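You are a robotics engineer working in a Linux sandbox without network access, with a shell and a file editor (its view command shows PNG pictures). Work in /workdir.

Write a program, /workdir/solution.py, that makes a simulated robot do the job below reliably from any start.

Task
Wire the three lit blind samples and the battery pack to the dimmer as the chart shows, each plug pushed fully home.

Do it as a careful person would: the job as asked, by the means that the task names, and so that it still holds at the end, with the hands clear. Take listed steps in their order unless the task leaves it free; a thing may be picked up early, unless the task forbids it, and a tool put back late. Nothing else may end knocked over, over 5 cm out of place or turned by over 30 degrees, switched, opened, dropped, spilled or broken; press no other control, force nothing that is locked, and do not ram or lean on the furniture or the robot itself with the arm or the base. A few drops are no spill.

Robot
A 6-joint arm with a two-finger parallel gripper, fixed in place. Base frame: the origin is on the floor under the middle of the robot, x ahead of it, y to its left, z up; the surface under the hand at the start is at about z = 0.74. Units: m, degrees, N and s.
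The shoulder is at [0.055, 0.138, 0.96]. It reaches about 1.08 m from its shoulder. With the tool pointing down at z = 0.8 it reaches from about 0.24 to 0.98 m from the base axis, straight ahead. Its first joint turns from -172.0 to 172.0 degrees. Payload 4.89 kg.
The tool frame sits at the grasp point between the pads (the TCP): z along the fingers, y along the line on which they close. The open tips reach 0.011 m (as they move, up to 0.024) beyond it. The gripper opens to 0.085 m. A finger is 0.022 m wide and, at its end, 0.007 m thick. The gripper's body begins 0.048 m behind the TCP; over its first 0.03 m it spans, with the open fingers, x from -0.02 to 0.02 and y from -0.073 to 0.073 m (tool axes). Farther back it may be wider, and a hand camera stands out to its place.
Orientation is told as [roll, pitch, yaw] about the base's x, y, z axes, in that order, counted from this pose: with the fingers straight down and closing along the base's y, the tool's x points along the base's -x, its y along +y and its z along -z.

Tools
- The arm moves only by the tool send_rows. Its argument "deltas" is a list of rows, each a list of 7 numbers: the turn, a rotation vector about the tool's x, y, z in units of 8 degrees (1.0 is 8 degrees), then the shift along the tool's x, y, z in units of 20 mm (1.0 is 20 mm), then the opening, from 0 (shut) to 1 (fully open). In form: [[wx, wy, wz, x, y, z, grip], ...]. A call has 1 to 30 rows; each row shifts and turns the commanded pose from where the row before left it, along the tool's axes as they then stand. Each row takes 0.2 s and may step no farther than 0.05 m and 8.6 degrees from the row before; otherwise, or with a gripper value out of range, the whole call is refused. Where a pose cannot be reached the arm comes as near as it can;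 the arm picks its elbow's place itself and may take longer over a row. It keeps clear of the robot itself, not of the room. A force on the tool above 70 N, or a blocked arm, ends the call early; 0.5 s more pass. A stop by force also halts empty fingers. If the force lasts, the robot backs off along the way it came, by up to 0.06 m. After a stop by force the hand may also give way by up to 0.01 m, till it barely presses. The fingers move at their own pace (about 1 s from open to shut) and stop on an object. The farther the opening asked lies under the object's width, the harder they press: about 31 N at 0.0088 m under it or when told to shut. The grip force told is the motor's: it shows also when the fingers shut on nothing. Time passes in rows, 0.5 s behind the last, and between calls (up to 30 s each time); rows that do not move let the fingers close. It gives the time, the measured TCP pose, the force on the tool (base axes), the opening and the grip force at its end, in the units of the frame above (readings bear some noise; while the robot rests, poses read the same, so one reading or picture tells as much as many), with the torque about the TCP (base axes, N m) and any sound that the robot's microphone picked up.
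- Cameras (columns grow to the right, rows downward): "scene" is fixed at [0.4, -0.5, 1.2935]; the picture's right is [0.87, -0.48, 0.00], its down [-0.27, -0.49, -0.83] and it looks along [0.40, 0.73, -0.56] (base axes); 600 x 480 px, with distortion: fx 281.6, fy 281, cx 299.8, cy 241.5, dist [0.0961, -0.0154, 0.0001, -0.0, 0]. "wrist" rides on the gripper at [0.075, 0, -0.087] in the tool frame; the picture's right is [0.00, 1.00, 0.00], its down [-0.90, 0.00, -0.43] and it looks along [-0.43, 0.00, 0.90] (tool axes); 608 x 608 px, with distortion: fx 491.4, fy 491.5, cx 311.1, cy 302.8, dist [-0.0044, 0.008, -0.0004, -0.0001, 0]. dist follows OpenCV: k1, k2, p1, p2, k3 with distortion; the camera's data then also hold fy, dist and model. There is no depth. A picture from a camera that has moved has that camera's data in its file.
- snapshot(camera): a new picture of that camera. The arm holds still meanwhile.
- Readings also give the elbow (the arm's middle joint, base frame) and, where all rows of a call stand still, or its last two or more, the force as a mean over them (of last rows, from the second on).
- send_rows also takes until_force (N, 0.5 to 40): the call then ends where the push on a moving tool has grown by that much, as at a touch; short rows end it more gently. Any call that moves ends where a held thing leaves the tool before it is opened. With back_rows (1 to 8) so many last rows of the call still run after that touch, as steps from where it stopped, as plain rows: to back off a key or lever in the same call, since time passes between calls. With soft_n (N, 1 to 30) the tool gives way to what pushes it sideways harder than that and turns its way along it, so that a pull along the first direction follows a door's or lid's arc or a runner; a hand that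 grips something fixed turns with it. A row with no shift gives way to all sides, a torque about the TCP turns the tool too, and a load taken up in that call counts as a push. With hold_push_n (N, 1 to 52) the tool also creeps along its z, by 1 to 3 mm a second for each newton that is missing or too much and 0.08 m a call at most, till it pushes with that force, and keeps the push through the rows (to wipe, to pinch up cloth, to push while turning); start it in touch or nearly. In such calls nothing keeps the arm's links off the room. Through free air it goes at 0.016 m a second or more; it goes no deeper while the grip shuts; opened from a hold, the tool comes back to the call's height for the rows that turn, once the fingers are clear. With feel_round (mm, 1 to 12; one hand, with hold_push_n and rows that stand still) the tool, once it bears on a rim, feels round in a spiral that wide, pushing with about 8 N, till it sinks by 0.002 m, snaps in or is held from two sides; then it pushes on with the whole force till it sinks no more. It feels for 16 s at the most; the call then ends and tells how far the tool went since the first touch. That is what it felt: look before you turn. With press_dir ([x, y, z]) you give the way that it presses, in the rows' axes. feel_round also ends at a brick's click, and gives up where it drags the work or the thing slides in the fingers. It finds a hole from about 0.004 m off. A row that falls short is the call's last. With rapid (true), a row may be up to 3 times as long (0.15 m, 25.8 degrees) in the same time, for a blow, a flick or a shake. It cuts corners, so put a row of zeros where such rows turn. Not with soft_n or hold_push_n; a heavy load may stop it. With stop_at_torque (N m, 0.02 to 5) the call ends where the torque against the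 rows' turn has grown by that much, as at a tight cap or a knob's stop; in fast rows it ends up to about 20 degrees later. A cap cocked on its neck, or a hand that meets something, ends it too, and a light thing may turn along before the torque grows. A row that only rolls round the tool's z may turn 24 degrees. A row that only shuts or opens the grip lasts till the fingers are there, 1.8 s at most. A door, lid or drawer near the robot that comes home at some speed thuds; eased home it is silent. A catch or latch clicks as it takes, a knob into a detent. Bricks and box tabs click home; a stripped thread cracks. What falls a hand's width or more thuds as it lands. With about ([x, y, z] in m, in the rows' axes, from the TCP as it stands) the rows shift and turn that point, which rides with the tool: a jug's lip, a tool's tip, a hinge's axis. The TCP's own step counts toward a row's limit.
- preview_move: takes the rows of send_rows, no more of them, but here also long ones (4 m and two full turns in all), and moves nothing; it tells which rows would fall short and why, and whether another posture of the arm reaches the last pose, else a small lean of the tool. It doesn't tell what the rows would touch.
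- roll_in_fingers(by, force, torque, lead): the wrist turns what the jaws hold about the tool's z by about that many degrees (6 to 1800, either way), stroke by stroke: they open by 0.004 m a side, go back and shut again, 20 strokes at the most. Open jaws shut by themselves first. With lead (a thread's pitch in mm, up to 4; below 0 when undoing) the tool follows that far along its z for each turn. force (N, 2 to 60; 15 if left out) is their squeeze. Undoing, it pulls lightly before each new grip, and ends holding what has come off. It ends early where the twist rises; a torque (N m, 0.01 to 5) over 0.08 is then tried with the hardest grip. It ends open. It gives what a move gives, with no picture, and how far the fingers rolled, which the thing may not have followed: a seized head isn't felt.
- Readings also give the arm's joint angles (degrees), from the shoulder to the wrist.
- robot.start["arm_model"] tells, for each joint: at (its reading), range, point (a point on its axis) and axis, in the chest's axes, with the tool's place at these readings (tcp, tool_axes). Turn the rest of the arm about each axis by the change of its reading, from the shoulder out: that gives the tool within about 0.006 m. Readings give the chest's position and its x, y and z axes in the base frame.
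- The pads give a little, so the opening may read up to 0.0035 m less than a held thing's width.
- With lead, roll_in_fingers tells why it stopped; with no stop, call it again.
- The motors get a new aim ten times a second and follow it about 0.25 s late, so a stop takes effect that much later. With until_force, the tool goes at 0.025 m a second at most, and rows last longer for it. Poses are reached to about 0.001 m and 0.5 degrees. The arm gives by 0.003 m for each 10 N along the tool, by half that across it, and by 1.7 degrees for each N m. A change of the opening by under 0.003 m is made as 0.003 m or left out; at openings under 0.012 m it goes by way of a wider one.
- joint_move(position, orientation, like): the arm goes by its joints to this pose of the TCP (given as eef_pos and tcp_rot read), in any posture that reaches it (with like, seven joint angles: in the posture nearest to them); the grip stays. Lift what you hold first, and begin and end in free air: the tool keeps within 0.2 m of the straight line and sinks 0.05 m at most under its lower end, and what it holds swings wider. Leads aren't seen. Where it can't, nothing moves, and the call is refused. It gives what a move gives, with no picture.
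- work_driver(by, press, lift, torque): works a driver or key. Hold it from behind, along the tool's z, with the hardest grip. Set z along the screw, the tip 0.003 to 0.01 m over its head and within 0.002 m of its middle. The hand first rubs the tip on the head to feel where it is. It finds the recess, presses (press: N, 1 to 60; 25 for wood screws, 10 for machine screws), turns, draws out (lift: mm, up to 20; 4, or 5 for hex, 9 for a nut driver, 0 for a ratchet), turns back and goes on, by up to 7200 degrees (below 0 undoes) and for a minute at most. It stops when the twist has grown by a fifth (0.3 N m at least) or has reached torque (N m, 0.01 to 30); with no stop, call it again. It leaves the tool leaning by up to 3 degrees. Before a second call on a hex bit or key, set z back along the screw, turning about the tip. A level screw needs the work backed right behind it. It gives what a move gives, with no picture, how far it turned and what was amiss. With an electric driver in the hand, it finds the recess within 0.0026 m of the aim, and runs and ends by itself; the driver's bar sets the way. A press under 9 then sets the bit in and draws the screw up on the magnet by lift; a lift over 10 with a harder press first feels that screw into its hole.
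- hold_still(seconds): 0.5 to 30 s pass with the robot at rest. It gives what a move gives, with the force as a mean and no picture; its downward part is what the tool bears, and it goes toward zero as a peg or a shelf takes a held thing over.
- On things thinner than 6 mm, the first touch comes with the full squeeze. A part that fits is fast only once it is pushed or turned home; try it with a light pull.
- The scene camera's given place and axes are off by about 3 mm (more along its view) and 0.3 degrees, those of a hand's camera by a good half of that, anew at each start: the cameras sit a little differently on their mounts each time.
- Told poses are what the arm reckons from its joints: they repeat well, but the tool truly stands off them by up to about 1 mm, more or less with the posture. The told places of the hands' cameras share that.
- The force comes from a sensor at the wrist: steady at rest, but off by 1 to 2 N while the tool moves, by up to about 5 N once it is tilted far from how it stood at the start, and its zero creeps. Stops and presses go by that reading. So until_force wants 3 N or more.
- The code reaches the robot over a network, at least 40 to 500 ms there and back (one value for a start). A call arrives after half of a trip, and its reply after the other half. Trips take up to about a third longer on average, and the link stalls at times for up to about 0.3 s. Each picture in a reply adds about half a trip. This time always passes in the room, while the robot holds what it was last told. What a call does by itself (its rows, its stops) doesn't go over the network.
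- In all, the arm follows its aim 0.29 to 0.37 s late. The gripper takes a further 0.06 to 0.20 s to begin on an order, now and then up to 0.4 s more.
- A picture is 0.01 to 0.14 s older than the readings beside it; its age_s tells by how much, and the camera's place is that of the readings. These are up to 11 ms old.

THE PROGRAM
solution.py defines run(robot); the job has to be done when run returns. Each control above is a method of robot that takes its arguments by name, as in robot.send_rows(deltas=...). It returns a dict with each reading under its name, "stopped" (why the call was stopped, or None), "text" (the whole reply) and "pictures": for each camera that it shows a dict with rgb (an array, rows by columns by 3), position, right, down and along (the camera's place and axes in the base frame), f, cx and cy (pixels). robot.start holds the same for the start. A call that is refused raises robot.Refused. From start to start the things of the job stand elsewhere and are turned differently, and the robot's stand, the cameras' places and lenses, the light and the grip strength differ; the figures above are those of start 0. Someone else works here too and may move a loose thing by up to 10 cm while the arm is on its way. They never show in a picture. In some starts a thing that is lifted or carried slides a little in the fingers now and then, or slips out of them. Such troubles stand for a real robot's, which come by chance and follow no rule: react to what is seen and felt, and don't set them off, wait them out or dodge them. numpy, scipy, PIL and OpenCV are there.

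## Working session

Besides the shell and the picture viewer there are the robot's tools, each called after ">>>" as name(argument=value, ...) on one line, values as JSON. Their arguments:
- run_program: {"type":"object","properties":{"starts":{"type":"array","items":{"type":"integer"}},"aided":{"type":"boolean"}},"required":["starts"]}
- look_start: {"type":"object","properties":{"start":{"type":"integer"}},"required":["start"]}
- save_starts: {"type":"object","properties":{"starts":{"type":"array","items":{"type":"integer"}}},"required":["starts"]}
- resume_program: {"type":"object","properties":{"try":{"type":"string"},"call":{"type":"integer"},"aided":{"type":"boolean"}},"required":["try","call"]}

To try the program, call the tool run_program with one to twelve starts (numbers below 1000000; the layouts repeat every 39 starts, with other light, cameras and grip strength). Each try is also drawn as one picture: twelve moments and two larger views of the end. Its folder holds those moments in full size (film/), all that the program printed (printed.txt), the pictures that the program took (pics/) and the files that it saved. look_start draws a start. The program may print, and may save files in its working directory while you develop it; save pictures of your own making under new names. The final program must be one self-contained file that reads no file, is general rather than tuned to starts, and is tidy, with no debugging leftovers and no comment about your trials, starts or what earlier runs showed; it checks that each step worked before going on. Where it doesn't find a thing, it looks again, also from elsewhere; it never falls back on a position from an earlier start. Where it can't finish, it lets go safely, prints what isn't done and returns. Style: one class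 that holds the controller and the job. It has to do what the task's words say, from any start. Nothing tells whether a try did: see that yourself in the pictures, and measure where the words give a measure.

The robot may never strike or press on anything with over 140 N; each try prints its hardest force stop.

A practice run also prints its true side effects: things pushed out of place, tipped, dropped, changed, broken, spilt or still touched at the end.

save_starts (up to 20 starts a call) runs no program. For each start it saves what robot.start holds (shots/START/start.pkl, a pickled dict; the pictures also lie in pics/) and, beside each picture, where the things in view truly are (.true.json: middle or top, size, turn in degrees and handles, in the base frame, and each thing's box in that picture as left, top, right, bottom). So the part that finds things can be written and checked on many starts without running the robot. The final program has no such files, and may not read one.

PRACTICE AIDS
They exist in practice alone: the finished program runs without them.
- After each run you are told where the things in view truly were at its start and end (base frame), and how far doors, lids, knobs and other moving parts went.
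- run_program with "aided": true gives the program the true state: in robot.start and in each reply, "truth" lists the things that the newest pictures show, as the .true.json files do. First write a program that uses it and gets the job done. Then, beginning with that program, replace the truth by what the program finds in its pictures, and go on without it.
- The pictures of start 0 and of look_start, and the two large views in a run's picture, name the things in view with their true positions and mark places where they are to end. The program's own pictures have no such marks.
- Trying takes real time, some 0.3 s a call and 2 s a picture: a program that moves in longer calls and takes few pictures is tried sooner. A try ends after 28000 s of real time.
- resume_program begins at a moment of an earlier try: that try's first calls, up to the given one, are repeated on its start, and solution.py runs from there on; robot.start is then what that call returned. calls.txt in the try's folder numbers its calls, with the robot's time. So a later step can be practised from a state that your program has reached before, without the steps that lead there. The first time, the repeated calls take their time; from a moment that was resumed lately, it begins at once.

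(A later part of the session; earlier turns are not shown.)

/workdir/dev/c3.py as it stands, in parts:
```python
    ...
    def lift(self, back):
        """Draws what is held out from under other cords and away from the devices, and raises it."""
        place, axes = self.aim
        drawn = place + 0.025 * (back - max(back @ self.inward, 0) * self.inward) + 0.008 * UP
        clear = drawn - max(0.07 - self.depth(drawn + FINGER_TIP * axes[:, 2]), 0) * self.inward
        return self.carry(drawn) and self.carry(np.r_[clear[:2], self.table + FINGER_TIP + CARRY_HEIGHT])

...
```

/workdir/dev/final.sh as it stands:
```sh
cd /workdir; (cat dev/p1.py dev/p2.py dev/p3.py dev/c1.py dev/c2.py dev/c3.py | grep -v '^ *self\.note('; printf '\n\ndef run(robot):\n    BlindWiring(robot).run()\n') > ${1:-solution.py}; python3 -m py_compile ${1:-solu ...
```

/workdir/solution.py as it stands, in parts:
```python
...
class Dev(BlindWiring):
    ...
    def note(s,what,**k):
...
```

```bash
cd /workdir; sed -i 's/        clear = drawn - max(0.07/        away = drawn - max(0.07/; s/np.r_\[clear\[:2\], self.table/np.r_[away[:2], self.table/' dev/c3.py; sh dev/final.sh; grep -n "away = drawn" -A1 solution.py; awk 'length>120' solution.py | wc -l; grep -c "note(\|truth\|open(" solution.py; python3 -m pyflakes solution.py 2>&1 | head; tail -n 8 solution.py; python3 - <<'E'
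import random
random.seed(5)
lay=[l for l in range(39) if l not in (38,1,2,7,11,19,24,30,37,0)]
random.shuffle(lay); lay+= [38,1,2,7,11,19,24,30,37,0]
s=[39*random.randrange(100,25000)+l for l in lay]
print(s[:10],s[10:20],s[20:30],s[30:],sep='\n')
E
cp solution.py dev/final_v1.py
```

```text
final built
821:        away = drawn - max(0.07 - self.depth(drawn + FINGER_TIP * axes[:, 2]), 0) * self.inward
822-        return self.carry(drawn) and self.carry(np.r_[away[:2], self.table + FINGER_TIP + CARRY_HEIGHT])
0
0
python3.13: No module named pyflakes
            self.move(self.spot(0.0, 0.2, 0.52), tool_axes(self.facing, 0.0))
        for link in self.links:
            for socket in empty(link):
                print("Not done: no %s plug is in the socket at" % link.colour, np.round(socket.place, 3))


def run(robot):
    BlindWiring(robot).run()
[207839, 95856, 181251, 793577, 792963, 572378, 165825, 172919, 6179, 10709]
[271592, 279250, 215847, 216670, 373609, 404709, 258072, 692995, 870141, 803537]
[265593, 236050, 886497, 255523, 493652, 385726, 31465, 465478, 534131, 216020]
[190087, 341018, 87133, 427997, 389005, 774642, 752964, 8227, 765531]
```

>>> run_program(starts=[207839,95856,181251,793577,792963,572378,165825,172919,6179,10709])

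```text
start 207839: the program ran to its end; ended at 522 s after 319 calls; force stops 0; side effects: none; picture: runs/016_start207839/film.png
truly, at the start (base frame, m): red lead middle [0.613, 0.38, 0.743]; red plug middle [0.749, 0.43, 0.746], turned -101.0 degrees; red plug middle [0.72, 0.282, 0.746], turned -101.0 degrees; white lead middle [0.656, 0.099, 0.744]; white plug middle [0.799, 0.121, 0.746], turned -112.0 degrees; white plug middle [0.742, -0.017, 0.746], turned -113.0 degrees; white lead middle [0.663, -0.027, 0.743]; white plug middle [0.798, 0.025, 0.746], turned -100.0 degrees; white plug middle [0.772, -0.122, 0.746], turned -100.0 degrees; white lead middle [0.65, -0.279, 0.743]; white plug middle [0.775, -0.205, 0.746], turned -90.0 degrees; white plug middle [0.774, -0.355, 0.746], turned -90.0 degrees
truly, at the end (base frame, m): red lead middle [0.731, 0.27, 0.757]; red plug middle [0.835, 0.42, 0.775], turned -90.0 degrees; red plug middle [0.835, 0.12, 0.775], turned -90.0 degrees; white lead middle [0.721, 0.146, 0.755]; white plug middle [0.835, 0.27, 0.775], turned -90.0 degrees; white plug middle [0.835, 0.026, 0.775], turned -90.0 degrees; white lead middle [0.721, -0.049, 0.754]; white plug middle [0.835, 0.072, 0.775], turned -90.0 degrees; white plug middle [0.835, -0.17, 0.775], turned -90.0 degrees; white lead middle [0.731, -0.17, 0.756]; white plug middle [0.835, -0.02, 0.775], turned -90.0 degrees; white plug middle [0.835, -0.32, 0.775], turned -90.0 degrees

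start 95856: the program ran to its end; ended at 604 s after 359 calls; force stops 0; side effects: none; picture: runs/016_start95856/film.png
truly, at the start (base frame, m): red lead middle [0.533, 0.391, 0.743]; red plug middle [0.663, 0.457, 0.746], turned -94.0 degrees; red plug middle [0.652, 0.307, 0.746], turned -94.0 degrees; white lead middle [0.657, 0.145, 0.744]; white plug middle [0.757, 0.257, 0.746], turned -73.0 degrees; white plug middle [0.793, 0.111, 0.746], turned -74.0 degrees; white lead middle [0.668, 0.1, 0.743]; white plug middle [0.788, 0.184, 0.746], turned -86.0 degrees; white plug middle [0.798, 0.034, 0.746], turned -86.0 degrees; white lead middle [0.64, -0.113, 0.743]; white plug middle [0.762, -0.034, 0.746], turned -88.0 degrees; white plug middle [0.766, -0.184, 0.746], turned -88.0 degrees
truly, at the end (base frame, m): red lead middle [0.731, 0.418, 0.757]; red plug middle [0.835, 0.57, 0.775], turned -90.0 degrees; red plug middle [0.834, 0.27, 0.775], turned -90.0 degrees; white lead middle [0.721, 0.298, 0.755]; white plug middle [0.835, 0.42, 0.775], turned -90.0 degrees; white plug middle [0.835, 0.176, 0.775], turned -90.0 degrees; white lead middle [0.721, 0.102, 0.754]; white plug middle [0.835, 0.222, 0.775], turned -90.0 degrees; white plug middle [0.835, -0.02, 0.775], turned -90.0 degrees; white lead middle [0.731, -0.02, 0.756]; white plug middle [0.835, 0.13, 0.775], turned -90.0 degrees; white plug middle [0.835, -0.17, 0.775], turned -90.0 degrees

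start 181251: the program ran to its end; ended at 608 s after 361 calls; force stops 0; side effects: none; picture: runs/016_start181251/film.png
truly, at the start (base frame, m): red lead middle [0.523, 0.402, 0.743]; red plug middle [0.642, 0.487, 0.746], turned -86.0 degrees; red plug middle [0.653, 0.337, 0.746], turned -86.0 degrees; white lead middle [0.505, 0.13, 0.744]; white plug middle [0.585, 0.252, 0.746], turned -69.0 degrees; white plug middle [0.649, 0.115, 0.746], turned -63.0 degrees; white lead middle [0.54, 0.101, 0.743]; white plug middle [0.665, 0.174, 0.746], turned -91.0 degrees; white plug middle [0.664, 0.024, 0.746], turned -91.0 degrees; white lead middle [0.515, -0.051, 0.743]; white plug middle [0.657, -0.016, 0.746], turned -107.0 degrees; white plug middle [0.613, -0.159, 0.746], turned -107.0 degrees
truly, at the end (base frame, m): red lead middle [0.632, 0.419, 0.754]; red plug middle [0.735, 0.57, 0.774], turned -90.0 degrees; red plug middle [0.735, 0.27, 0.775], turned -90.0 degrees; white lead middle [0.621, 0.299, 0.755]; white plug middle [0.735, 0.42, 0.775], turned -90.0 degrees; white plug middle [0.735, 0.176, 0.775], turned -90.0 degrees; white lead middle [0.62, 0.099, 0.757]; white plug middle [0.735, 0.222, 0.775], turned -90.0 degrees; white plug middle [0.735, -0.02, 0.775], turned -90.0 degrees; white lead middle [0.63, -0.023, 0.784]; white plug middle [0.735, 0.13, 0.775], turned -90.0 degrees; white plug middle [0.735, -0.17, 0.775], turned -91.0 degrees

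start 793577: the program ran to its end; ended at 768 s after 414 calls; force stops 0; side effects: none; picture: runs/016_start793577/film.png
truly, at the start (base frame, m): red lead middle [0.656, 0.307, 0.744]; red plug middle [0.714, 0.442, 0.746], turned -53.0 degrees; red plug middle [0.8, 0.32, 0.746], turned -55.0 degrees; white lead middle [0.606, 0.305, 0.745]; white plug middle [0.733, 0.386, 0.746], turned -84.0 degrees; white plug middle [0.729, 0.236, 0.747], turned -87.0 degrees; white lead middle [0.578, 0.211, 0.744]; white plug middle [0.707, 0.278, 0.746], turned -94.0 degrees; white plug middle [0.698, 0.128, 0.746], turned -93.0 degrees; white lead middle [0.624, -0.162, 0.743]; white plug middle [0.685, -0.03, 0.746], turned -56.0 degrees; white plug middle [0.769, -0.154, 0.746], turned -56.0 degrees
truly, at the end (base frame, m): red lead middle [0.736, 0.416, 0.755]; red plug middle [0.835, 0.57, 0.775], turned -90.0 degrees; red plug middle [0.835, 0.27, 0.775], turned -90.0 degrees; white lead middle [0.723, 0.29, 0.755]; white plug middle [0.835, 0.42, 0.775], turned -90.0 degrees; white plug middle [0.835, 0.176, 0.775], turned -90.0 degrees; white lead middle [0.721, 0.1, 0.755]; white plug middle [0.835, 0.221, 0.775], turned -89.0 degrees; white plug middle [0.835, -0.02, 0.775], turned -90.0 degrees; white lead middle [0.731, -0.021, 0.755]; white plug middle [0.835, 0.13, 0.775], turned -90.0 degrees; white plug middle [0.835, -0.17, 0.775], turned -91.0 degrees

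start 792963: the program ran to its end; ended at 715 s after 390 calls; force stops 0; side effects: none; picture: runs/016_start792963/film.png
truly, at the start (base frame, m): red lead middle [0.613, 0.483, 0.743]; red plug middle [0.668, 0.617, 0.746], turned -53.0 degrees; red plug middle [0.758, 0.497, 0.746], turned -53.0 degrees; white lead middle [0.67, 0.356, 0.744]; white plug middle [0.794, 0.446, 0.746], turned -90.0 degrees; white plug middle [0.794, 0.296, 0.746], turned -90.0 degrees; white lead middle [0.577, 0.17, 0.744]; white plug middle [0.672, 0.307, 0.747], turned -60.0 degrees; white plug middle [0.699, 0.146, 0.746], turned -55.0 degrees; white lead middle [0.632, 0.033, 0.744]; white plug middle [0.768, 0.089, 0.746], turned -93.0 degrees; white plug middle [0.745, -0.053, 0.746], turned -100.0 degrees
truly, at the end (base frame, m): red lead middle [0.731, 0.469, 0.756]; red plug middle [0.835, 0.619, 0.775], turned -89.0 degrees; red plug middle [0.835, 0.319, 0.775], turned -90.0 degrees; white lead middle [0.721, 0.34, 0.754]; white plug middle [0.835, 0.47, 0.775], turned -90.0 degrees; white plug middle [0.835, 0.226, 0.775], turned -90.0 degrees; white lead middle [0.726, 0.135, 0.755]; white plug middle [0.835, 0.271, 0.775], turned -89.0 degrees; white plug middle [0.835, 0.029, 0.775], turned -89.0 degrees; white lead middle [0.731, 0.027, 0.757]; white plug middle [0.835, 0.18, 0.775], turned -90.0 degrees; white plug middle [0.835, -0.12, 0.775], turned -90.0 degrees

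start 572378: the program ran to its end; ended at 695 s after 366 calls; force stops 0; side effects: none; picture: runs/016_start572378/film.png
truly, at the start (base frame, m): red lead middle [0.601, 0.417, 0.743]; red plug middle [0.705, 0.518, 0.746], turned -77.0 degrees; red plug middle [0.739, 0.372, 0.746], turned -77.0 degrees; white lead middle [0.556, 0.034, 0.745]; white plug middle [0.622, 0.165, 0.746], turned -57.0 degrees; white plug middle [0.7, 0.037, 0.746], turned -59.0 degrees; white lead middle [0.622, -0.026, 0.743]; white plug middle [0.704, 0.094, 0.746], turned -66.0 degrees; white plug middle [0.766, -0.042, 0.746], turned -65.0 degrees; white lead middle [0.511, -0.031, 0.744]; white plug middle [0.655, -0.049, 0.747], turned -127.0 degrees; white plug middle [0.564, -0.168, 0.746], turned -127.0 degrees
truly, at the end (base frame, m): red lead middle [0.681, 0.32, 0.756]; red plug middle [0.784, 0.47, 0.774], turned -89.0 degrees; red plug middle [0.785, 0.17, 0.775], turned -90.0 degrees; white lead middle [0.671, 0.199, 0.755]; white plug middle [0.785, 0.32, 0.775], turned -90.0 degrees; white plug middle [0.785, 0.076, 0.775], turned -90.0 degrees; white lead middle [0.678, -0.013, 0.752]; white plug middle [0.785, 0.122, 0.775], turned -89.0 degrees; white plug middle [0.785, -0.12, 0.775], turned -90.0 degrees; white lead middle [0.681, -0.118, 0.754]; white plug middle [0.784, 0.03, 0.774], turned -89.0 degrees; white plug middle [0.785, -0.27, 0.775], turned -91.0 degrees

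start 165825: the program ran to its end; ended at 512 s after 320 calls; force stops 0; side effects: none; picture: runs/016_start165825/film.png
truly, at the start (base frame, m): red lead middle [0.508, 0.476, 0.743]; red plug middle [0.641, 0.535, 0.746], turned -97.0 degrees; red plug middle [0.623, 0.386, 0.746], turned -97.0 degrees; white lead middle [0.516, 0.214, 0.744]; white plug middle [0.66, 0.23, 0.746], turned -115.0 degrees; white plug middle [0.597, 0.094, 0.746], turned -115.0 degrees; white lead middle [0.571, 0.114, 0.743]; white plug middle [0.7, 0.181, 0.746], turned -94.0 degrees; white plug middle [0.69, 0.031, 0.746], turned -94.0 degrees; white lead middle [0.553, -0.128, 0.743]; white plug middle [0.677, -0.052, 0.746], turned -90.0 degrees; white plug middle [0.678, -0.202, 0.746], turned -90.0 degrees
truly, at the end (base frame, m): red lead middle [0.631, 0.37, 0.757]; red plug middle [0.735, 0.52, 0.775], turned -90.0 degrees; red plug middle [0.735, 0.22, 0.775], turned -90.0 degrees; white lead middle [0.621, 0.247, 0.755]; white plug middle [0.735, 0.37, 0.775], turned -90.0 degrees; white plug middle [0.735, 0.126, 0.775], turned -90.0 degrees; white lead middle [0.621, 0.054, 0.755]; white plug middle [0.735, 0.172, 0.775], turned -90.0 degrees; white plug middle [0.735, -0.07, 0.775], turned -90.0 degrees; white lead middle [0.63, -0.073, 0.785]; white plug middle [0.735, 0.08, 0.775], turned -90.0 degrees; white plug middle [0.735, -0.22, 0.775], turned -90.0 degrees

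start 172919: the program ran to its end; ended at 539 s after 317 calls; force stops 0; side effects: none; picture: runs/016_start172919/film.png
truly, at the start (base frame, m): red lead middle [0.55, 0.496, 0.743]; red plug middle [0.677, 0.568, 0.746], turned -92.0 degrees; red plug middle [0.673, 0.418, 0.746], turned -92.0 degrees; white lead middle [0.543, 0.113, 0.743]; white plug middle [0.649, 0.213, 0.746], turned -78.0 degrees; white plug middle [0.681, 0.066, 0.746], turned -78.0 degrees; white lead middle [0.574, 0.03, 0.743]; white plug middle [0.652, 0.145, 0.746], turned -62.0 degrees; white plug middle [0.723, 0.013, 0.746], turned -62.0 degrees; white lead middle [0.472, -0.148, 0.743]; white plug middle [0.58, -0.051, 0.746], turned -79.0 degrees; white plug middle [0.609, -0.198, 0.746], turned -79.0 degrees
truly, at the end (base frame, m): red lead middle [0.631, 0.37, 0.757]; red plug middle [0.735, 0.52, 0.775], turned -90.0 degrees; red plug middle [0.735, 0.22, 0.775], turned -90.0 degrees; white lead middle [0.621, 0.244, 0.754]; white plug middle [0.735, 0.37, 0.775], turned -90.0 degrees; white plug middle [0.735, 0.126, 0.775], turned -90.0 degrees; white lead middle [0.622, 0.059, 0.755]; white plug middle [0.735, 0.172, 0.775], turned -89.0 degrees; white plug middle [0.735, -0.07, 0.775], turned -90.0 degrees; white lead middle [0.631, -0.07, 0.756]; white plug middle [0.735, 0.08, 0.775], turned -90.0 degrees; white plug middle [0.735, -0.22, 0.775], turned -90.0 degrees

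start 6179: the program ran to its end; ended at 573 s after 341 calls; force stops 0; side effects: none; picture: runs/016_start6179/film.png
truly, at the start (base frame, m): red lead middle [0.637, 0.515, 0.743]; red plug middle [0.708, 0.388, 0.746], turned -120.0 degrees; white lead middle [0.669, 0.301, 0.744]; white plug middle [0.807, 0.356, 0.746], turned -99.0 degrees; white plug middle [0.776, 0.207, 0.746], turned -97.0 degrees; white lead middle [0.635, 0.154, 0.743]; white plug middle [0.744, 0.252, 0.746], turned -79.0 degrees; white plug middle [0.771, 0.105, 0.746], turned -80.0 degrees; white lead middle [0.62, -0.034, 0.743]; white plug middle [0.763, -0.006, 0.746], turned -110.0 degrees; white plug middle [0.712, -0.147, 0.746], turned -110.0 degrees
truly, at the end (base frame, m): red lead middle [0.731, 0.37, 0.757]; red plug middle [0.835, 0.52, 0.775], turned -90.0 degrees; red plug middle [0.835, 0.22, 0.775], turned -90.0 degrees; white lead middle [0.721, 0.249, 0.755]; white plug middle [0.835, 0.37, 0.775], turned -90.0 degrees; white plug middle [0.835, 0.126, 0.775], turned -90.0 degrees; white lead middle [0.72, 0.052, 0.755]; white plug middle [0.835, 0.172, 0.775], turned -90.0 degrees; white plug middle [0.835, -0.07, 0.775], turned -90.0 degrees; white lead middle [0.731, -0.072, 0.755]; white plug middle [0.835, 0.08, 0.775], turned -90.0 degrees; white plug middle [0.835, -0.22, 0.775], turned -90.0 degrees

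start 10709: the program ran to its end; ended at 593 s after 356 calls; force stops 0; side effects: none; picture: runs/016_start10709/film.png
truly, at the start (base frame, m): red lead middle [0.584, 0.578, 0.743]; red plug middle [0.729, 0.594, 0.746], turned -115.0 degrees; red plug middle [0.667, 0.458, 0.746], turned -115.0 degrees; white lead middle [0.582, 0.184, 0.744]; white plug middle [0.712, 0.246, 0.746], turned -95.0 degrees; white plug middle [0.699, 0.096, 0.746], turned -95.0 degrees; white lead middle [0.555, 0.134, 0.743]; white plug middle [0.688, 0.193, 0.746], turned -97.0 degrees; white plug middle [0.669, 0.044, 0.746], turned -97.0 degrees; white lead middle [0.613, -0.045, 0.743]; white plug middle [0.741, 0.043, 0.746], turned -94.0 degrees; white plug middle [0.731, -0.106, 0.746], turned -94.0 degrees; teal catalogue middle [0.724, -0.355, 0.749], turned -87.0 degrees
truly, at the end (base frame, m): red lead middle [0.681, 0.42, 0.757]; red plug middle [0.785, 0.57, 0.775], turned -90.0 degrees; red plug middle [0.785, 0.27, 0.775], turned -90.0 degrees; white lead middle [0.671, 0.296, 0.755]; white plug middle [0.785, 0.42, 0.775], turned -90.0 degrees; white plug middle [0.785, 0.176, 0.775], turned -90.0 degrees; white lead middle [0.671, 0.103, 0.755]; white plug middle [0.785, 0.222, 0.775], turned -90.0 degrees; white plug middle [0.785, -0.02, 0.775], turned -90.0 degrees; white lead middle [0.683, -0.032, 0.756]; white plug middle [0.785, 0.13, 0.775], turned -90.0 degrees; white plug middle [0.785, -0.17, 0.775], turned -90.0 degrees
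```

```bash
cd /workdir; cmp solution.py dev/final_v1.py && echo same; wc -c runs/016_*/printed.txt | tail -n 11; ls runs/016_start6179 runs/016_start6179/film; cat > dev/ends.py <<'E'
import sys,glob,cv2,numpy as np
T=[]
for d in sorted(glob.glob('runs/%s_*'%sys.argv[1])):
    f=cv2.imread(d+'/film.png')[600:1000,760:1160][::-1,::-1].copy()[:330]
    cv2.putText(f,d.split('start')[1],(4,18),0,.6,(0,255,0),2);T.append(f)
while len(T)%4:T.append(T[0]*0)
cv2.imwrite('dev/a.png',np.vstack([np.hstack(T[i:i+4]) for i in range(0,len(T),4)]))
E
python3 dev/ends.py 016
```

```text
same
0 runs/016_start10709/printed.txt
0 runs/016_start165825/printed.txt
0 runs/016_start172919/printed.txt
0 runs/016_start181251/printed.txt
0 runs/016_start207839/printed.txt
0 runs/016_start572378/printed.txt
0 runs/016_start6179/printed.txt
0 runs/016_start792963/printed.txt
0 runs/016_start793577/printed.txt
0 runs/016_start95856/printed.txt
0 total
runs/016_start6179:
calls.txt
film
film.png
pics
printed.txt
solution.py

runs/016_start6179/film:
00_0s.png
01_25s.png
02_51s.png
03_87s.png
04_113s.png
05_146s.png
06_182s.png
07_226s.png
08_284s.png
09_378s.png
10_470s.png
11_573s.png
```

View /workdir/dev/a.png

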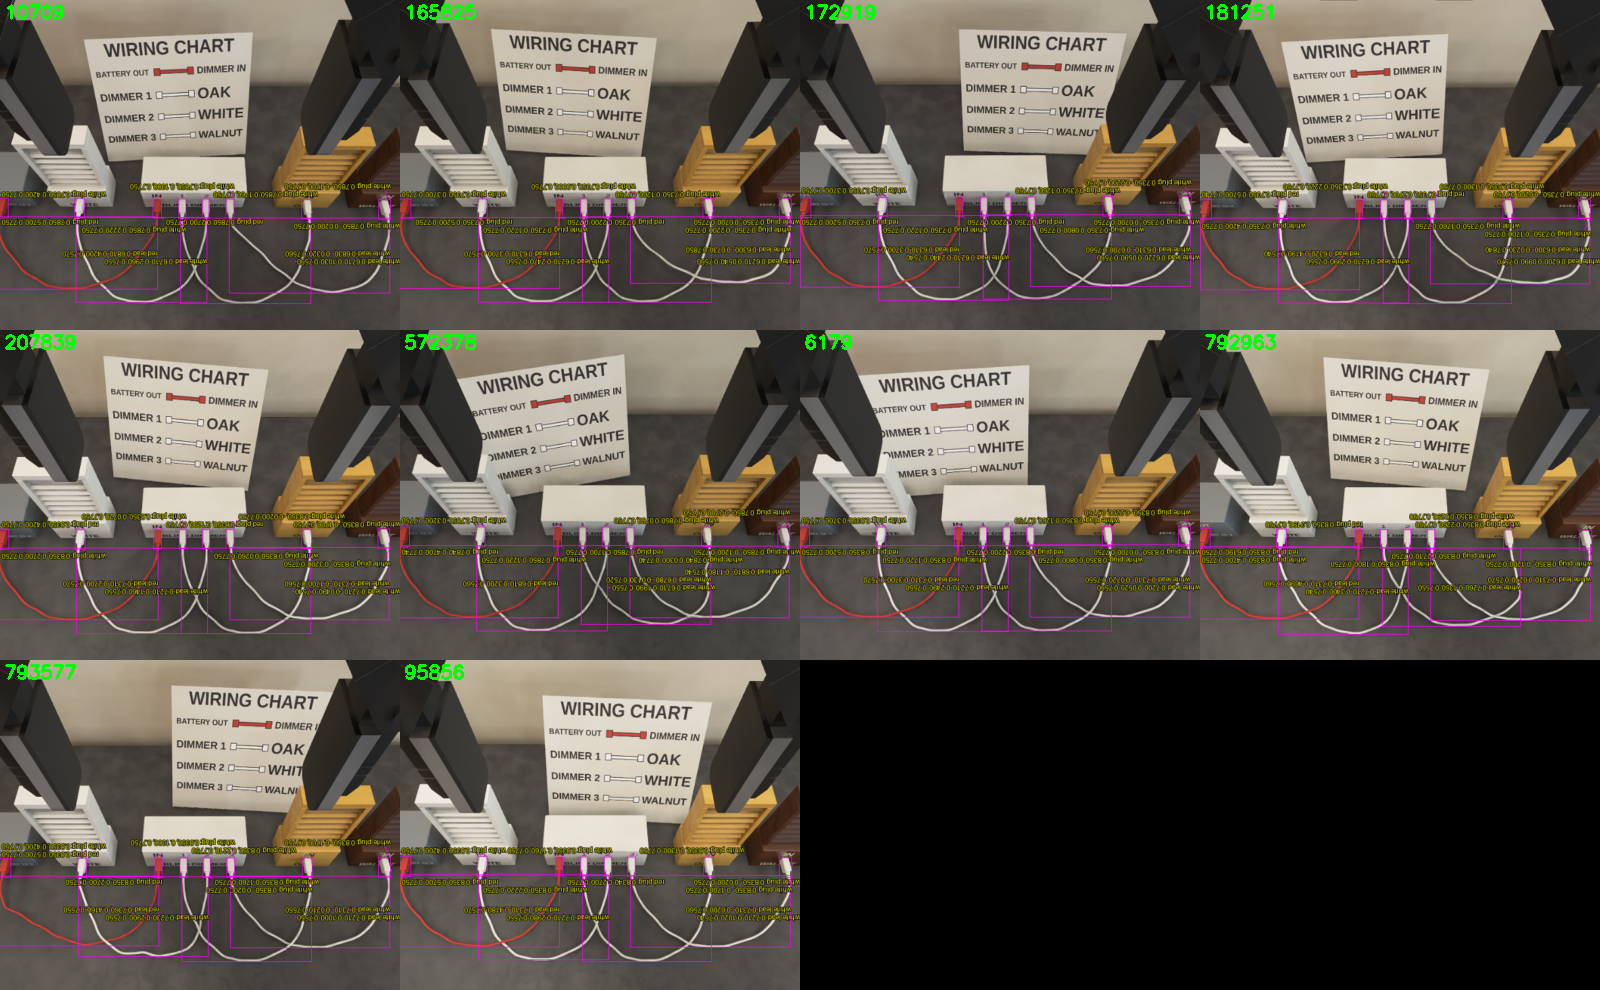

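```bash
cd /workdir; sed -n 60,75p runs/016_start793577/calls.txt | cut -c1-220; cat runs/016_*/calls.txt | sed 's/[0-9.]\+//g' | cut -c1-110 | sort | uniq -c | sort -rn | head -n 12
```

```text
60 88.1 s send_rows
61 91.1 s send_rows
62 93.8 s send_rows
63 95.9 s send_rows
64 96.1 s snapshot
65 101.2 s send_rows
66 103.0 s send_rows
67 104.5 s send_rows
68 105.7 s send_rows
69 106.8 s send_rows
70 108.1 s send_rows
71 109.2 s send_rows
72 110.3 s send_rows
73 112.0 s send_rows
74 113.5 s send_rows
75 116.0 s send_rows
   2542   s send_rows
   1001   s snapshot
```

>>> run_program(starts=[271592,279250,215847,216670,373609,404709,258072,692995,870141,803537])

```text
start 271592: the program ran to its end; ended at 769 s after 383 calls; force stops 0; side effects: none; picture: runs/017_start271592/film.png
truly, at the start (base frame, m): red lead middle [0.538, 0.195, 0.743]; red plug middle [0.648, 0.291, 0.746], turned -80.0 degrees; red plug middle [0.674, 0.143, 0.746], turned -80.0 degrees; white lead middle [0.59, 0.033, 0.744]; white plug middle [0.722, 0.102, 0.746], turned -90.0 degrees; white plug middle [0.708, -0.043, 0.746], turned -89.0 degrees; white lead middle [0.633, 0.023, 0.743]; white plug middle [0.779, 0.06, 0.746], turned -100.0 degrees; white plug middle [0.728, -0.082, 0.746], turned -112.0 degrees; white lead middle [0.563, -0.146, 0.743]; white plug middle [0.707, -0.164, 0.746], turned -128.0 degrees; white plug middle [0.614, -0.282, 0.746], turned -128.0 degrees
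truly, at the end (base frame, m): red lead middle [0.731, 0.268, 0.756]; red plug middle [0.835, 0.42, 0.775], turned -90.0 degrees; red plug middle [0.835, 0.12, 0.775], turned -90.0 degrees; white lead middle [0.721, 0.148, 0.755]; white plug middle [0.835, 0.27, 0.775], turned -90.0 degrees; white plug middle [0.835, 0.026, 0.775], turned -90.0 degrees; white lead middle [0.721, -0.048, 0.754]; white plug middle [0.835, 0.072, 0.775], turned -90.0 degrees; white plug middle [0.835, -0.17, 0.775], turned -90.0 degrees; white lead middle [0.731, -0.171, 0.756]; white plug middle [0.835, -0.02, 0.775], turned -90.0 degrees; white plug middle [0.835, -0.32, 0.775], turned -90.0 degrees

start 279250: the program ran to its end; ended at 557 s after 347 calls; force stops 0; side effects: none; picture: runs/017_start279250/film.png
truly, at the start (base frame, m): red lead middle [0.468, 0.382, 0.744]; red plug middle [0.547, 0.502, 0.746], turned -65.0 degrees; red plug middle [0.614, 0.369, 0.746], turned -65.0 degrees; white lead middle [0.524, 0.368, 0.743]; white plug middle [0.658, 0.417, 0.746], turned -99.0 degrees; white plug middle [0.634, 0.269, 0.746], turned -100.0 degrees; white lead middle [0.516, 0.133, 0.743]; white plug middle [0.627, 0.227, 0.746], turned -81.0 degrees; white plug middle [0.652, 0.079, 0.746], turned -80.0 degrees; white lead middle [0.474, -0.015, 0.743]; white plug middle [0.616, 0.03, 0.746], turned -98.0 degrees; white plug middle [0.577, -0.114, 0.746], turned -105.0 degrees
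truly, at the end (base frame, m): red lead middle [0.631, 0.468, 0.756]; red plug middle [0.735, 0.62, 0.775], turned -90.0 degrees; red plug middle [0.735, 0.32, 0.775], turned -90.0 degrees; white lead middle [0.621, 0.344, 0.754]; white plug middle [0.735, 0.47, 0.775], turned -89.0 degrees; white plug middle [0.735, 0.226, 0.775], turned -90.0 degrees; white lead middle [0.62, 0.153, 0.756]; white plug middle [0.735, 0.272, 0.775], turned -90.0 degrees; white plug middle [0.735, 0.03, 0.775], turned -90.0 degrees; white lead middle [0.631, 0.026, 0.785]; white plug middle [0.735, 0.18, 0.775], turned -89.0 degrees; white plug middle [0.735, -0.12, 0.775], turned -91.0 degrees

start 215847: the program ran to its end; ended at 521 s after 321 calls; force stops 0; side effects: none; picture: runs/017_start215847/film.png
truly, at the start (base frame, m): red lead middle [0.716, 0.271, 0.744]; red plug middle [0.832, 0.362, 0.746], turned -84.0 degrees; red plug middle [0.848, 0.213, 0.746], turned -84.0 degrees; white lead middle [0.699, 0.173, 0.743]; white plug middle [0.813, 0.264, 0.746], turned -83.0 degrees; white plug middle [0.833, 0.115, 0.746], turned -83.0 degrees; white lead middle [0.702, -0.006, 0.748]; white plug middle [0.788, 0.06, 0.746], turned -74.0 degrees; white plug middle [0.829, -0.084, 0.746], turned -75.0 degrees; white lead middle [0.631, 0.008, 0.744]; white plug middle [0.776, -0.007, 0.746], turned -127.0 degrees; white plug middle [0.686, -0.127, 0.746], turned -127.0 degrees
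truly, at the end (base frame, m): red lead middle [0.781, 0.318, 0.757]; red plug middle [0.885, 0.47, 0.775], turned -90.0 degrees; red plug middle [0.885, 0.17, 0.775], turned -90.0 degrees; white lead middle [0.771, 0.196, 0.753]; white plug middle [0.885, 0.32, 0.775], turned -90.0 degrees; white plug middle [0.885, 0.076, 0.775], turned -90.0 degrees; white lead middle [0.823, 0.044, 0.764]; white plug middle [0.885, 0.122, 0.775], turned -90.0 degrees; white plug middle [0.885, -0.12, 0.775], turned -90.0 degrees; white lead middle [0.781, -0.119, 0.755]; white plug middle [0.885, 0.03, 0.775], turned -89.0 degrees; white plug middle [0.885, -0.27, 0.775], turned -91.0 degrees

start 216670: the program ran to its end; ended at 659 s after 344 calls; force stops 0; side effects: none; picture: runs/017_start216670/film.png
truly, at the start (base frame, m): red lead middle [0.523, 0.456, 0.743]; red plug middle [0.661, 0.502, 0.746], turned -103.0 degrees; red plug middle [0.628, 0.356, 0.746], turned -103.0 degrees; white lead middle [0.596, 0.23, 0.743]; white plug middle [0.707, 0.324, 0.746], turned -81.0 degrees; white lead middle [0.582, 0.118, 0.744]; white lead middle [0.532, 0.036, 0.743]; white plug middle [0.676, 0.015, 0.747], turned -130.0 degrees; white plug middle [0.581, -0.102, 0.746], turned -129.0 degrees
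truly, at the end (base frame, m): red lead middle [0.682, 0.468, 0.756]; red plug middle [0.785, 0.62, 0.775], turned -90.0 degrees; red plug middle [0.785, 0.32, 0.775], turned -90.0 degrees; white lead middle [0.672, 0.342, 0.753]; white plug middle [0.785, 0.469, 0.775], turned -89.0 degrees; white plug middle [0.785, 0.226, 0.775], turned -91.0 degrees; white lead middle [0.67, 0.151, 0.755]; white plug middle [0.785, 0.272, 0.775], turned -90.0 degrees; white plug middle [0.785, 0.03, 0.775], turned -90.0 degrees; white lead middle [0.682, 0.028, 0.754]; white plug middle [0.785, 0.18, 0.775], turned -90.0 degrees; white plug middle [0.785, -0.12, 0.775], turned -90.0 degrees

start 373609: the program ran to its end; ended at 569 s after 347 calls; force stops 0; side effects: none; picture: runs/017_start373609/film.png
truly, at the start (base frame, m): red lead middle [0.478, 0.332, 0.744]; red plug middle [0.566, 0.453, 0.746], turned -66.0 degrees; red plug middle [0.619, 0.31, 0.747], turned -65.0 degrees; white lead middle [0.568, 0.218, 0.743]; white plug middle [0.702, 0.275, 0.746], turned -98.0 degrees; white plug middle [0.681, 0.127, 0.746], turned -98.0 degrees; white lead middle [0.54, -0.054, 0.743]; white plug middle [0.623, 0.064, 0.746], turned -71.0 degrees; white plug middle [0.685, -0.074, 0.746], turned -66.0 degrees; white lead middle [0.488, -0.047, 0.744]; white plug middle [0.626, -0.025, 0.746], turned -112.0 degrees; white plug middle [0.583, -0.16, 0.746], turned -112.0 degrees; wiring chart middle [0.946, 0.003, 0.847], turned -99.0 degrees
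truly, at the end (base frame, m): red lead middle [0.631, 0.32, 0.757]; red plug middle [0.735, 0.47, 0.775], turned -90.0 degrees; red plug middle [0.735, 0.17, 0.775], turned -90.0 degrees; white lead middle [0.621, 0.199, 0.754]; white plug middle [0.735, 0.32, 0.775], turned -90.0 degrees; white plug middle [0.735, 0.076, 0.775], turned -90.0 degrees; white lead middle [0.623, -0.008, 0.754]; white plug middle [0.735, 0.122, 0.775], turned -90.0 degrees; white plug middle [0.735, -0.12, 0.775], turned -90.0 degrees; white lead middle [0.631, -0.119, 0.756]; white plug middle [0.735, 0.03, 0.775], turned -89.0 degrees; white plug middle [0.735, -0.27, 0.775], turned -91.0 degrees

start 404709: the program ran to its end; ended at 528 s after 322 calls; force stops 0; side effects: none; picture: runs/017_start404709/film.png
truly, at the start (base frame, m): red lead middle [0.616, 0.384, 0.744]; red plug middle [0.757, 0.432, 0.746], turned -101.0 degrees; red plug middle [0.72, 0.287, 0.747], turned -100.0 degrees; white lead middle [0.705, 0.33, 0.743]; white plug middle [0.85, 0.338, 0.746], turned -118.0 degrees; white plug middle [0.78, 0.205, 0.746], turned -118.0 degrees; white lead middle [0.674, 0.05, 0.743]; white plug middle [0.791, 0.137, 0.746], turned -84.0 degrees; white plug middle [0.805, -0.012, 0.746], turned -84.0 degrees; white lead middle [0.644, -0.191, 0.743]; white plug middle [0.71, -0.062, 0.746], turned -58.0 degrees; white plug middle [0.79, -0.189, 0.746], turned -58.0 degrees
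truly, at the end (base frame, m): red lead middle [0.781, 0.368, 0.757]; red plug middle [0.885, 0.52, 0.775], turned -90.0 degrees; red plug middle [0.885, 0.22, 0.775], turned -90.0 degrees; white lead middle [0.771, 0.25, 0.755]; white plug middle [0.885, 0.37, 0.775], turned -90.0 degrees; white plug middle [0.885, 0.126, 0.775], turned -90.0 degrees; white lead middle [0.771, 0.052, 0.754]; white plug middle [0.885, 0.172, 0.775], turned -90.0 degrees; white plug middle [0.885, -0.07, 0.775], turned -90.0 degrees; white lead middle [0.781, -0.07, 0.756]; white plug middle [0.885, 0.08, 0.775], turned -90.0 degrees; white plug middle [0.884, -0.22, 0.774], turned -91.0 degrees

start 258072: the program ran to its end; ended at 670 s after 340 calls; force stops 0; side effects: none; picture: runs/017_start258072/film.png
truly, at the start (base frame, m): red lead middle [0.611, 0.226, 0.743]; red plug middle [0.688, 0.35, 0.746], turned -63.0 degrees; red plug middle [0.756, 0.216, 0.746], turned -63.0 degrees; white lead middle [0.681, 0.179, 0.747]; white plug middle [0.821, 0.157, 0.746], turned -129.0 degrees; white plug middle [0.727, 0.041, 0.746], turned -129.0 degrees; white lead middle [0.692, -0.019, 0.743]; white plug middle [0.795, 0.085, 0.746], turned -76.0 degrees; white plug middle [0.831, -0.061, 0.746], turned -76.0 degrees; white lead middle [0.622, -0.141, 0.744]; white plug middle [0.736, -0.056, 0.746], turned -88.0 degrees; white plug middle [0.757, -0.21, 0.746], turned -88.0 degrees
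truly, at the end (base frame, m): red lead middle [0.782, 0.319, 0.755]; red plug middle [0.885, 0.47, 0.775], turned -90.0 degrees; red plug middle [0.885, 0.17, 0.775], turned -90.0 degrees; white lead middle [0.773, 0.206, 0.759]; white plug middle [0.885, 0.32, 0.775], turned -90.0 degrees; white plug middle [0.885, 0.076, 0.775], turned -90.0 degrees; white lead middle [0.771, 0.009, 0.754]; white plug middle [0.885, 0.122, 0.775], turned -90.0 degrees; white plug middle [0.885, -0.12, 0.775], turned -91.0 degrees; white lead middle [0.781, -0.121, 0.756]; white plug middle [0.885, 0.029, 0.775], turned -89.0 degrees; white plug middle [0.885, -0.27, 0.775], turned -91.0 degrees

start 692995: the program ran to its end; ended at 541 s after 324 calls; force stops 0; side effects: none; picture: runs/017_start692995/film.png
truly, at the start (base frame, m): red lead middle [0.513, 0.345, 0.744]; red plug middle [0.648, 0.296, 0.746], turned -77.0 degrees; white lead middle [0.607, 0.291, 0.743]; white plug middle [0.749, 0.322, 0.746], turned -109.0 degrees; white plug middle [0.701, 0.18, 0.746], turned -109.0 degrees; white lead middle [0.614, 0.039, 0.744]; white plug middle [0.75, 0.067, 0.746], turned -107.0 degrees; white plug middle [0.713, -0.077, 0.746], turned -113.0 degrees; white lead middle [0.572, -0.045, 0.743]; white plug middle [0.716, -0.021, 0.746], turned -110.0 degrees; white plug middle [0.661, -0.16, 0.746], turned -112.0 degrees
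truly, at the end (base frame, m): red lead middle [0.681, 0.32, 0.757]; red plug middle [0.785, 0.47, 0.775], turned -90.0 degrees; red plug middle [0.785, 0.17, 0.775], turned -90.0 degrees; white lead middle [0.671, 0.197, 0.755]; white plug middle [0.785, 0.32, 0.775], turned -90.0 degrees; white plug middle [0.785, 0.076, 0.775], turned -90.0 degrees; white lead middle [0.67, 0.0, 0.755]; white plug middle [0.785, 0.122, 0.775], turned -90.0 degrees; white plug middle [0.785, -0.12, 0.775], turned -90.0 degrees; white lead middle [0.681, -0.118, 0.755]; white plug middle [0.785, 0.03, 0.775], turned -90.0 degrees; white plug middle [0.785, -0.27, 0.775], turned -90.0 degrees

start 870141: the program ran to its end; ended at 497 s after 318 calls; force stops 0; side effects: none; picture: runs/017_start870141/film.png
truly, at the start (base frame, m): red lead middle [0.572, 0.267, 0.743]; red plug middle [0.693, 0.349, 0.746], turned -87.0 degrees; red plug middle [0.7, 0.199, 0.746], turned -87.0 degrees; white lead middle [0.589, 0.097, 0.744]; white plug middle [0.734, 0.131, 0.746], turned -108.0 degrees; white plug middle [0.68, -0.016, 0.747], turned -106.0 degrees; white lead middle [0.642, -0.032, 0.743]; white plug middle [0.776, 0.025, 0.746], turned -98.0 degrees; white plug middle [0.756, -0.123, 0.746], turned -98.0 degrees; white lead middle [0.599, -0.128, 0.744]; white plug middle [0.723, -0.053, 0.746], turned -89.0 degrees; white plug middle [0.723, -0.202, 0.746], turned -90.0 degrees
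truly, at the end (base frame, m): red lead middle [0.731, 0.271, 0.755]; red plug middle [0.835, 0.42, 0.775], turned -89.0 degrees; red plug middle [0.835, 0.12, 0.775], turned -90.0 degrees; white lead middle [0.72, 0.146, 0.756]; white plug middle [0.835, 0.27, 0.775], turned -89.0 degrees; white plug middle [0.835, 0.026, 0.775], turned -90.0 degrees; white lead middle [0.72, -0.048, 0.755]; white plug middle [0.835, 0.072, 0.775], turned -90.0 degrees; white plug middle [0.835, -0.17, 0.775], turned -90.0 degrees; white lead middle [0.731, -0.173, 0.784]; white plug middle [0.835, -0.02, 0.775], turned -89.0 degrees; white plug middle [0.835, -0.32, 0.775], turned -90.0 degrees

start 803537: the program ran to its end; ended at 652 s after 389 calls; force stops 0; side effects: none; picture: runs/017_start803537/film.png
truly, at the start (base frame, m): red lead middle [0.622, 0.44, 0.743]; red plug middle [0.692, 0.567, 0.746], turned -60.0 degrees; red plug middle [0.767, 0.438, 0.746], turned -60.0 degrees; white lead middle [0.657, 0.285, 0.743]; white plug middle [0.779, 0.366, 0.746], turned -88.0 degrees; white plug middle [0.785, 0.216, 0.746], turned -88.0 degrees; white lead middle [0.665, 0.081, 0.743]; white plug middle [0.781, 0.169, 0.746], turned -84.0 degrees; white plug middle [0.797, 0.02, 0.746], turned -84.0 degrees; white lead middle [0.556, 0.025, 0.744]; white plug middle [0.694, 0.072, 0.746], turned -103.0 degrees; white plug middle [0.661, -0.075, 0.746], turned -102.0 degrees
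truly, at the end (base frame, m): red lead middle [0.732, 0.42, 0.757]; red plug middle [0.835, 0.57, 0.775], turned -90.0 degrees; red plug middle [0.835, 0.27, 0.775], turned -90.0 degrees; white lead middle [0.721, 0.295, 0.754]; white plug middle [0.835, 0.42, 0.775], turned -90.0 degrees; white plug middle [0.835, 0.176, 0.775], turned -90.0 degrees; white lead middle [0.721, 0.096, 0.755]; white plug middle [0.835, 0.222, 0.775], turned -90.0 degrees; white plug middle [0.835, -0.02, 0.775], turned -90.0 degrees; white lead middle [0.731, -0.02, 0.756]; white plug middle [0.835, 0.129, 0.775], turned -90.0 degrees; white plug middle [0.835, -0.17, 0.775], turned -91.0 degrees
```

```bash
cd /workdir; cmp solution.py dev/final_v1.py && echo same; cat runs/017_*/printed.txt | wc -c; python3 dev/ends.py 017; ls runs/017_start215847/pics | tail -n 4
```

```text
same
0
362_wrist.json
362_wrist.png
364_wrist.json
364_wrist.png
```

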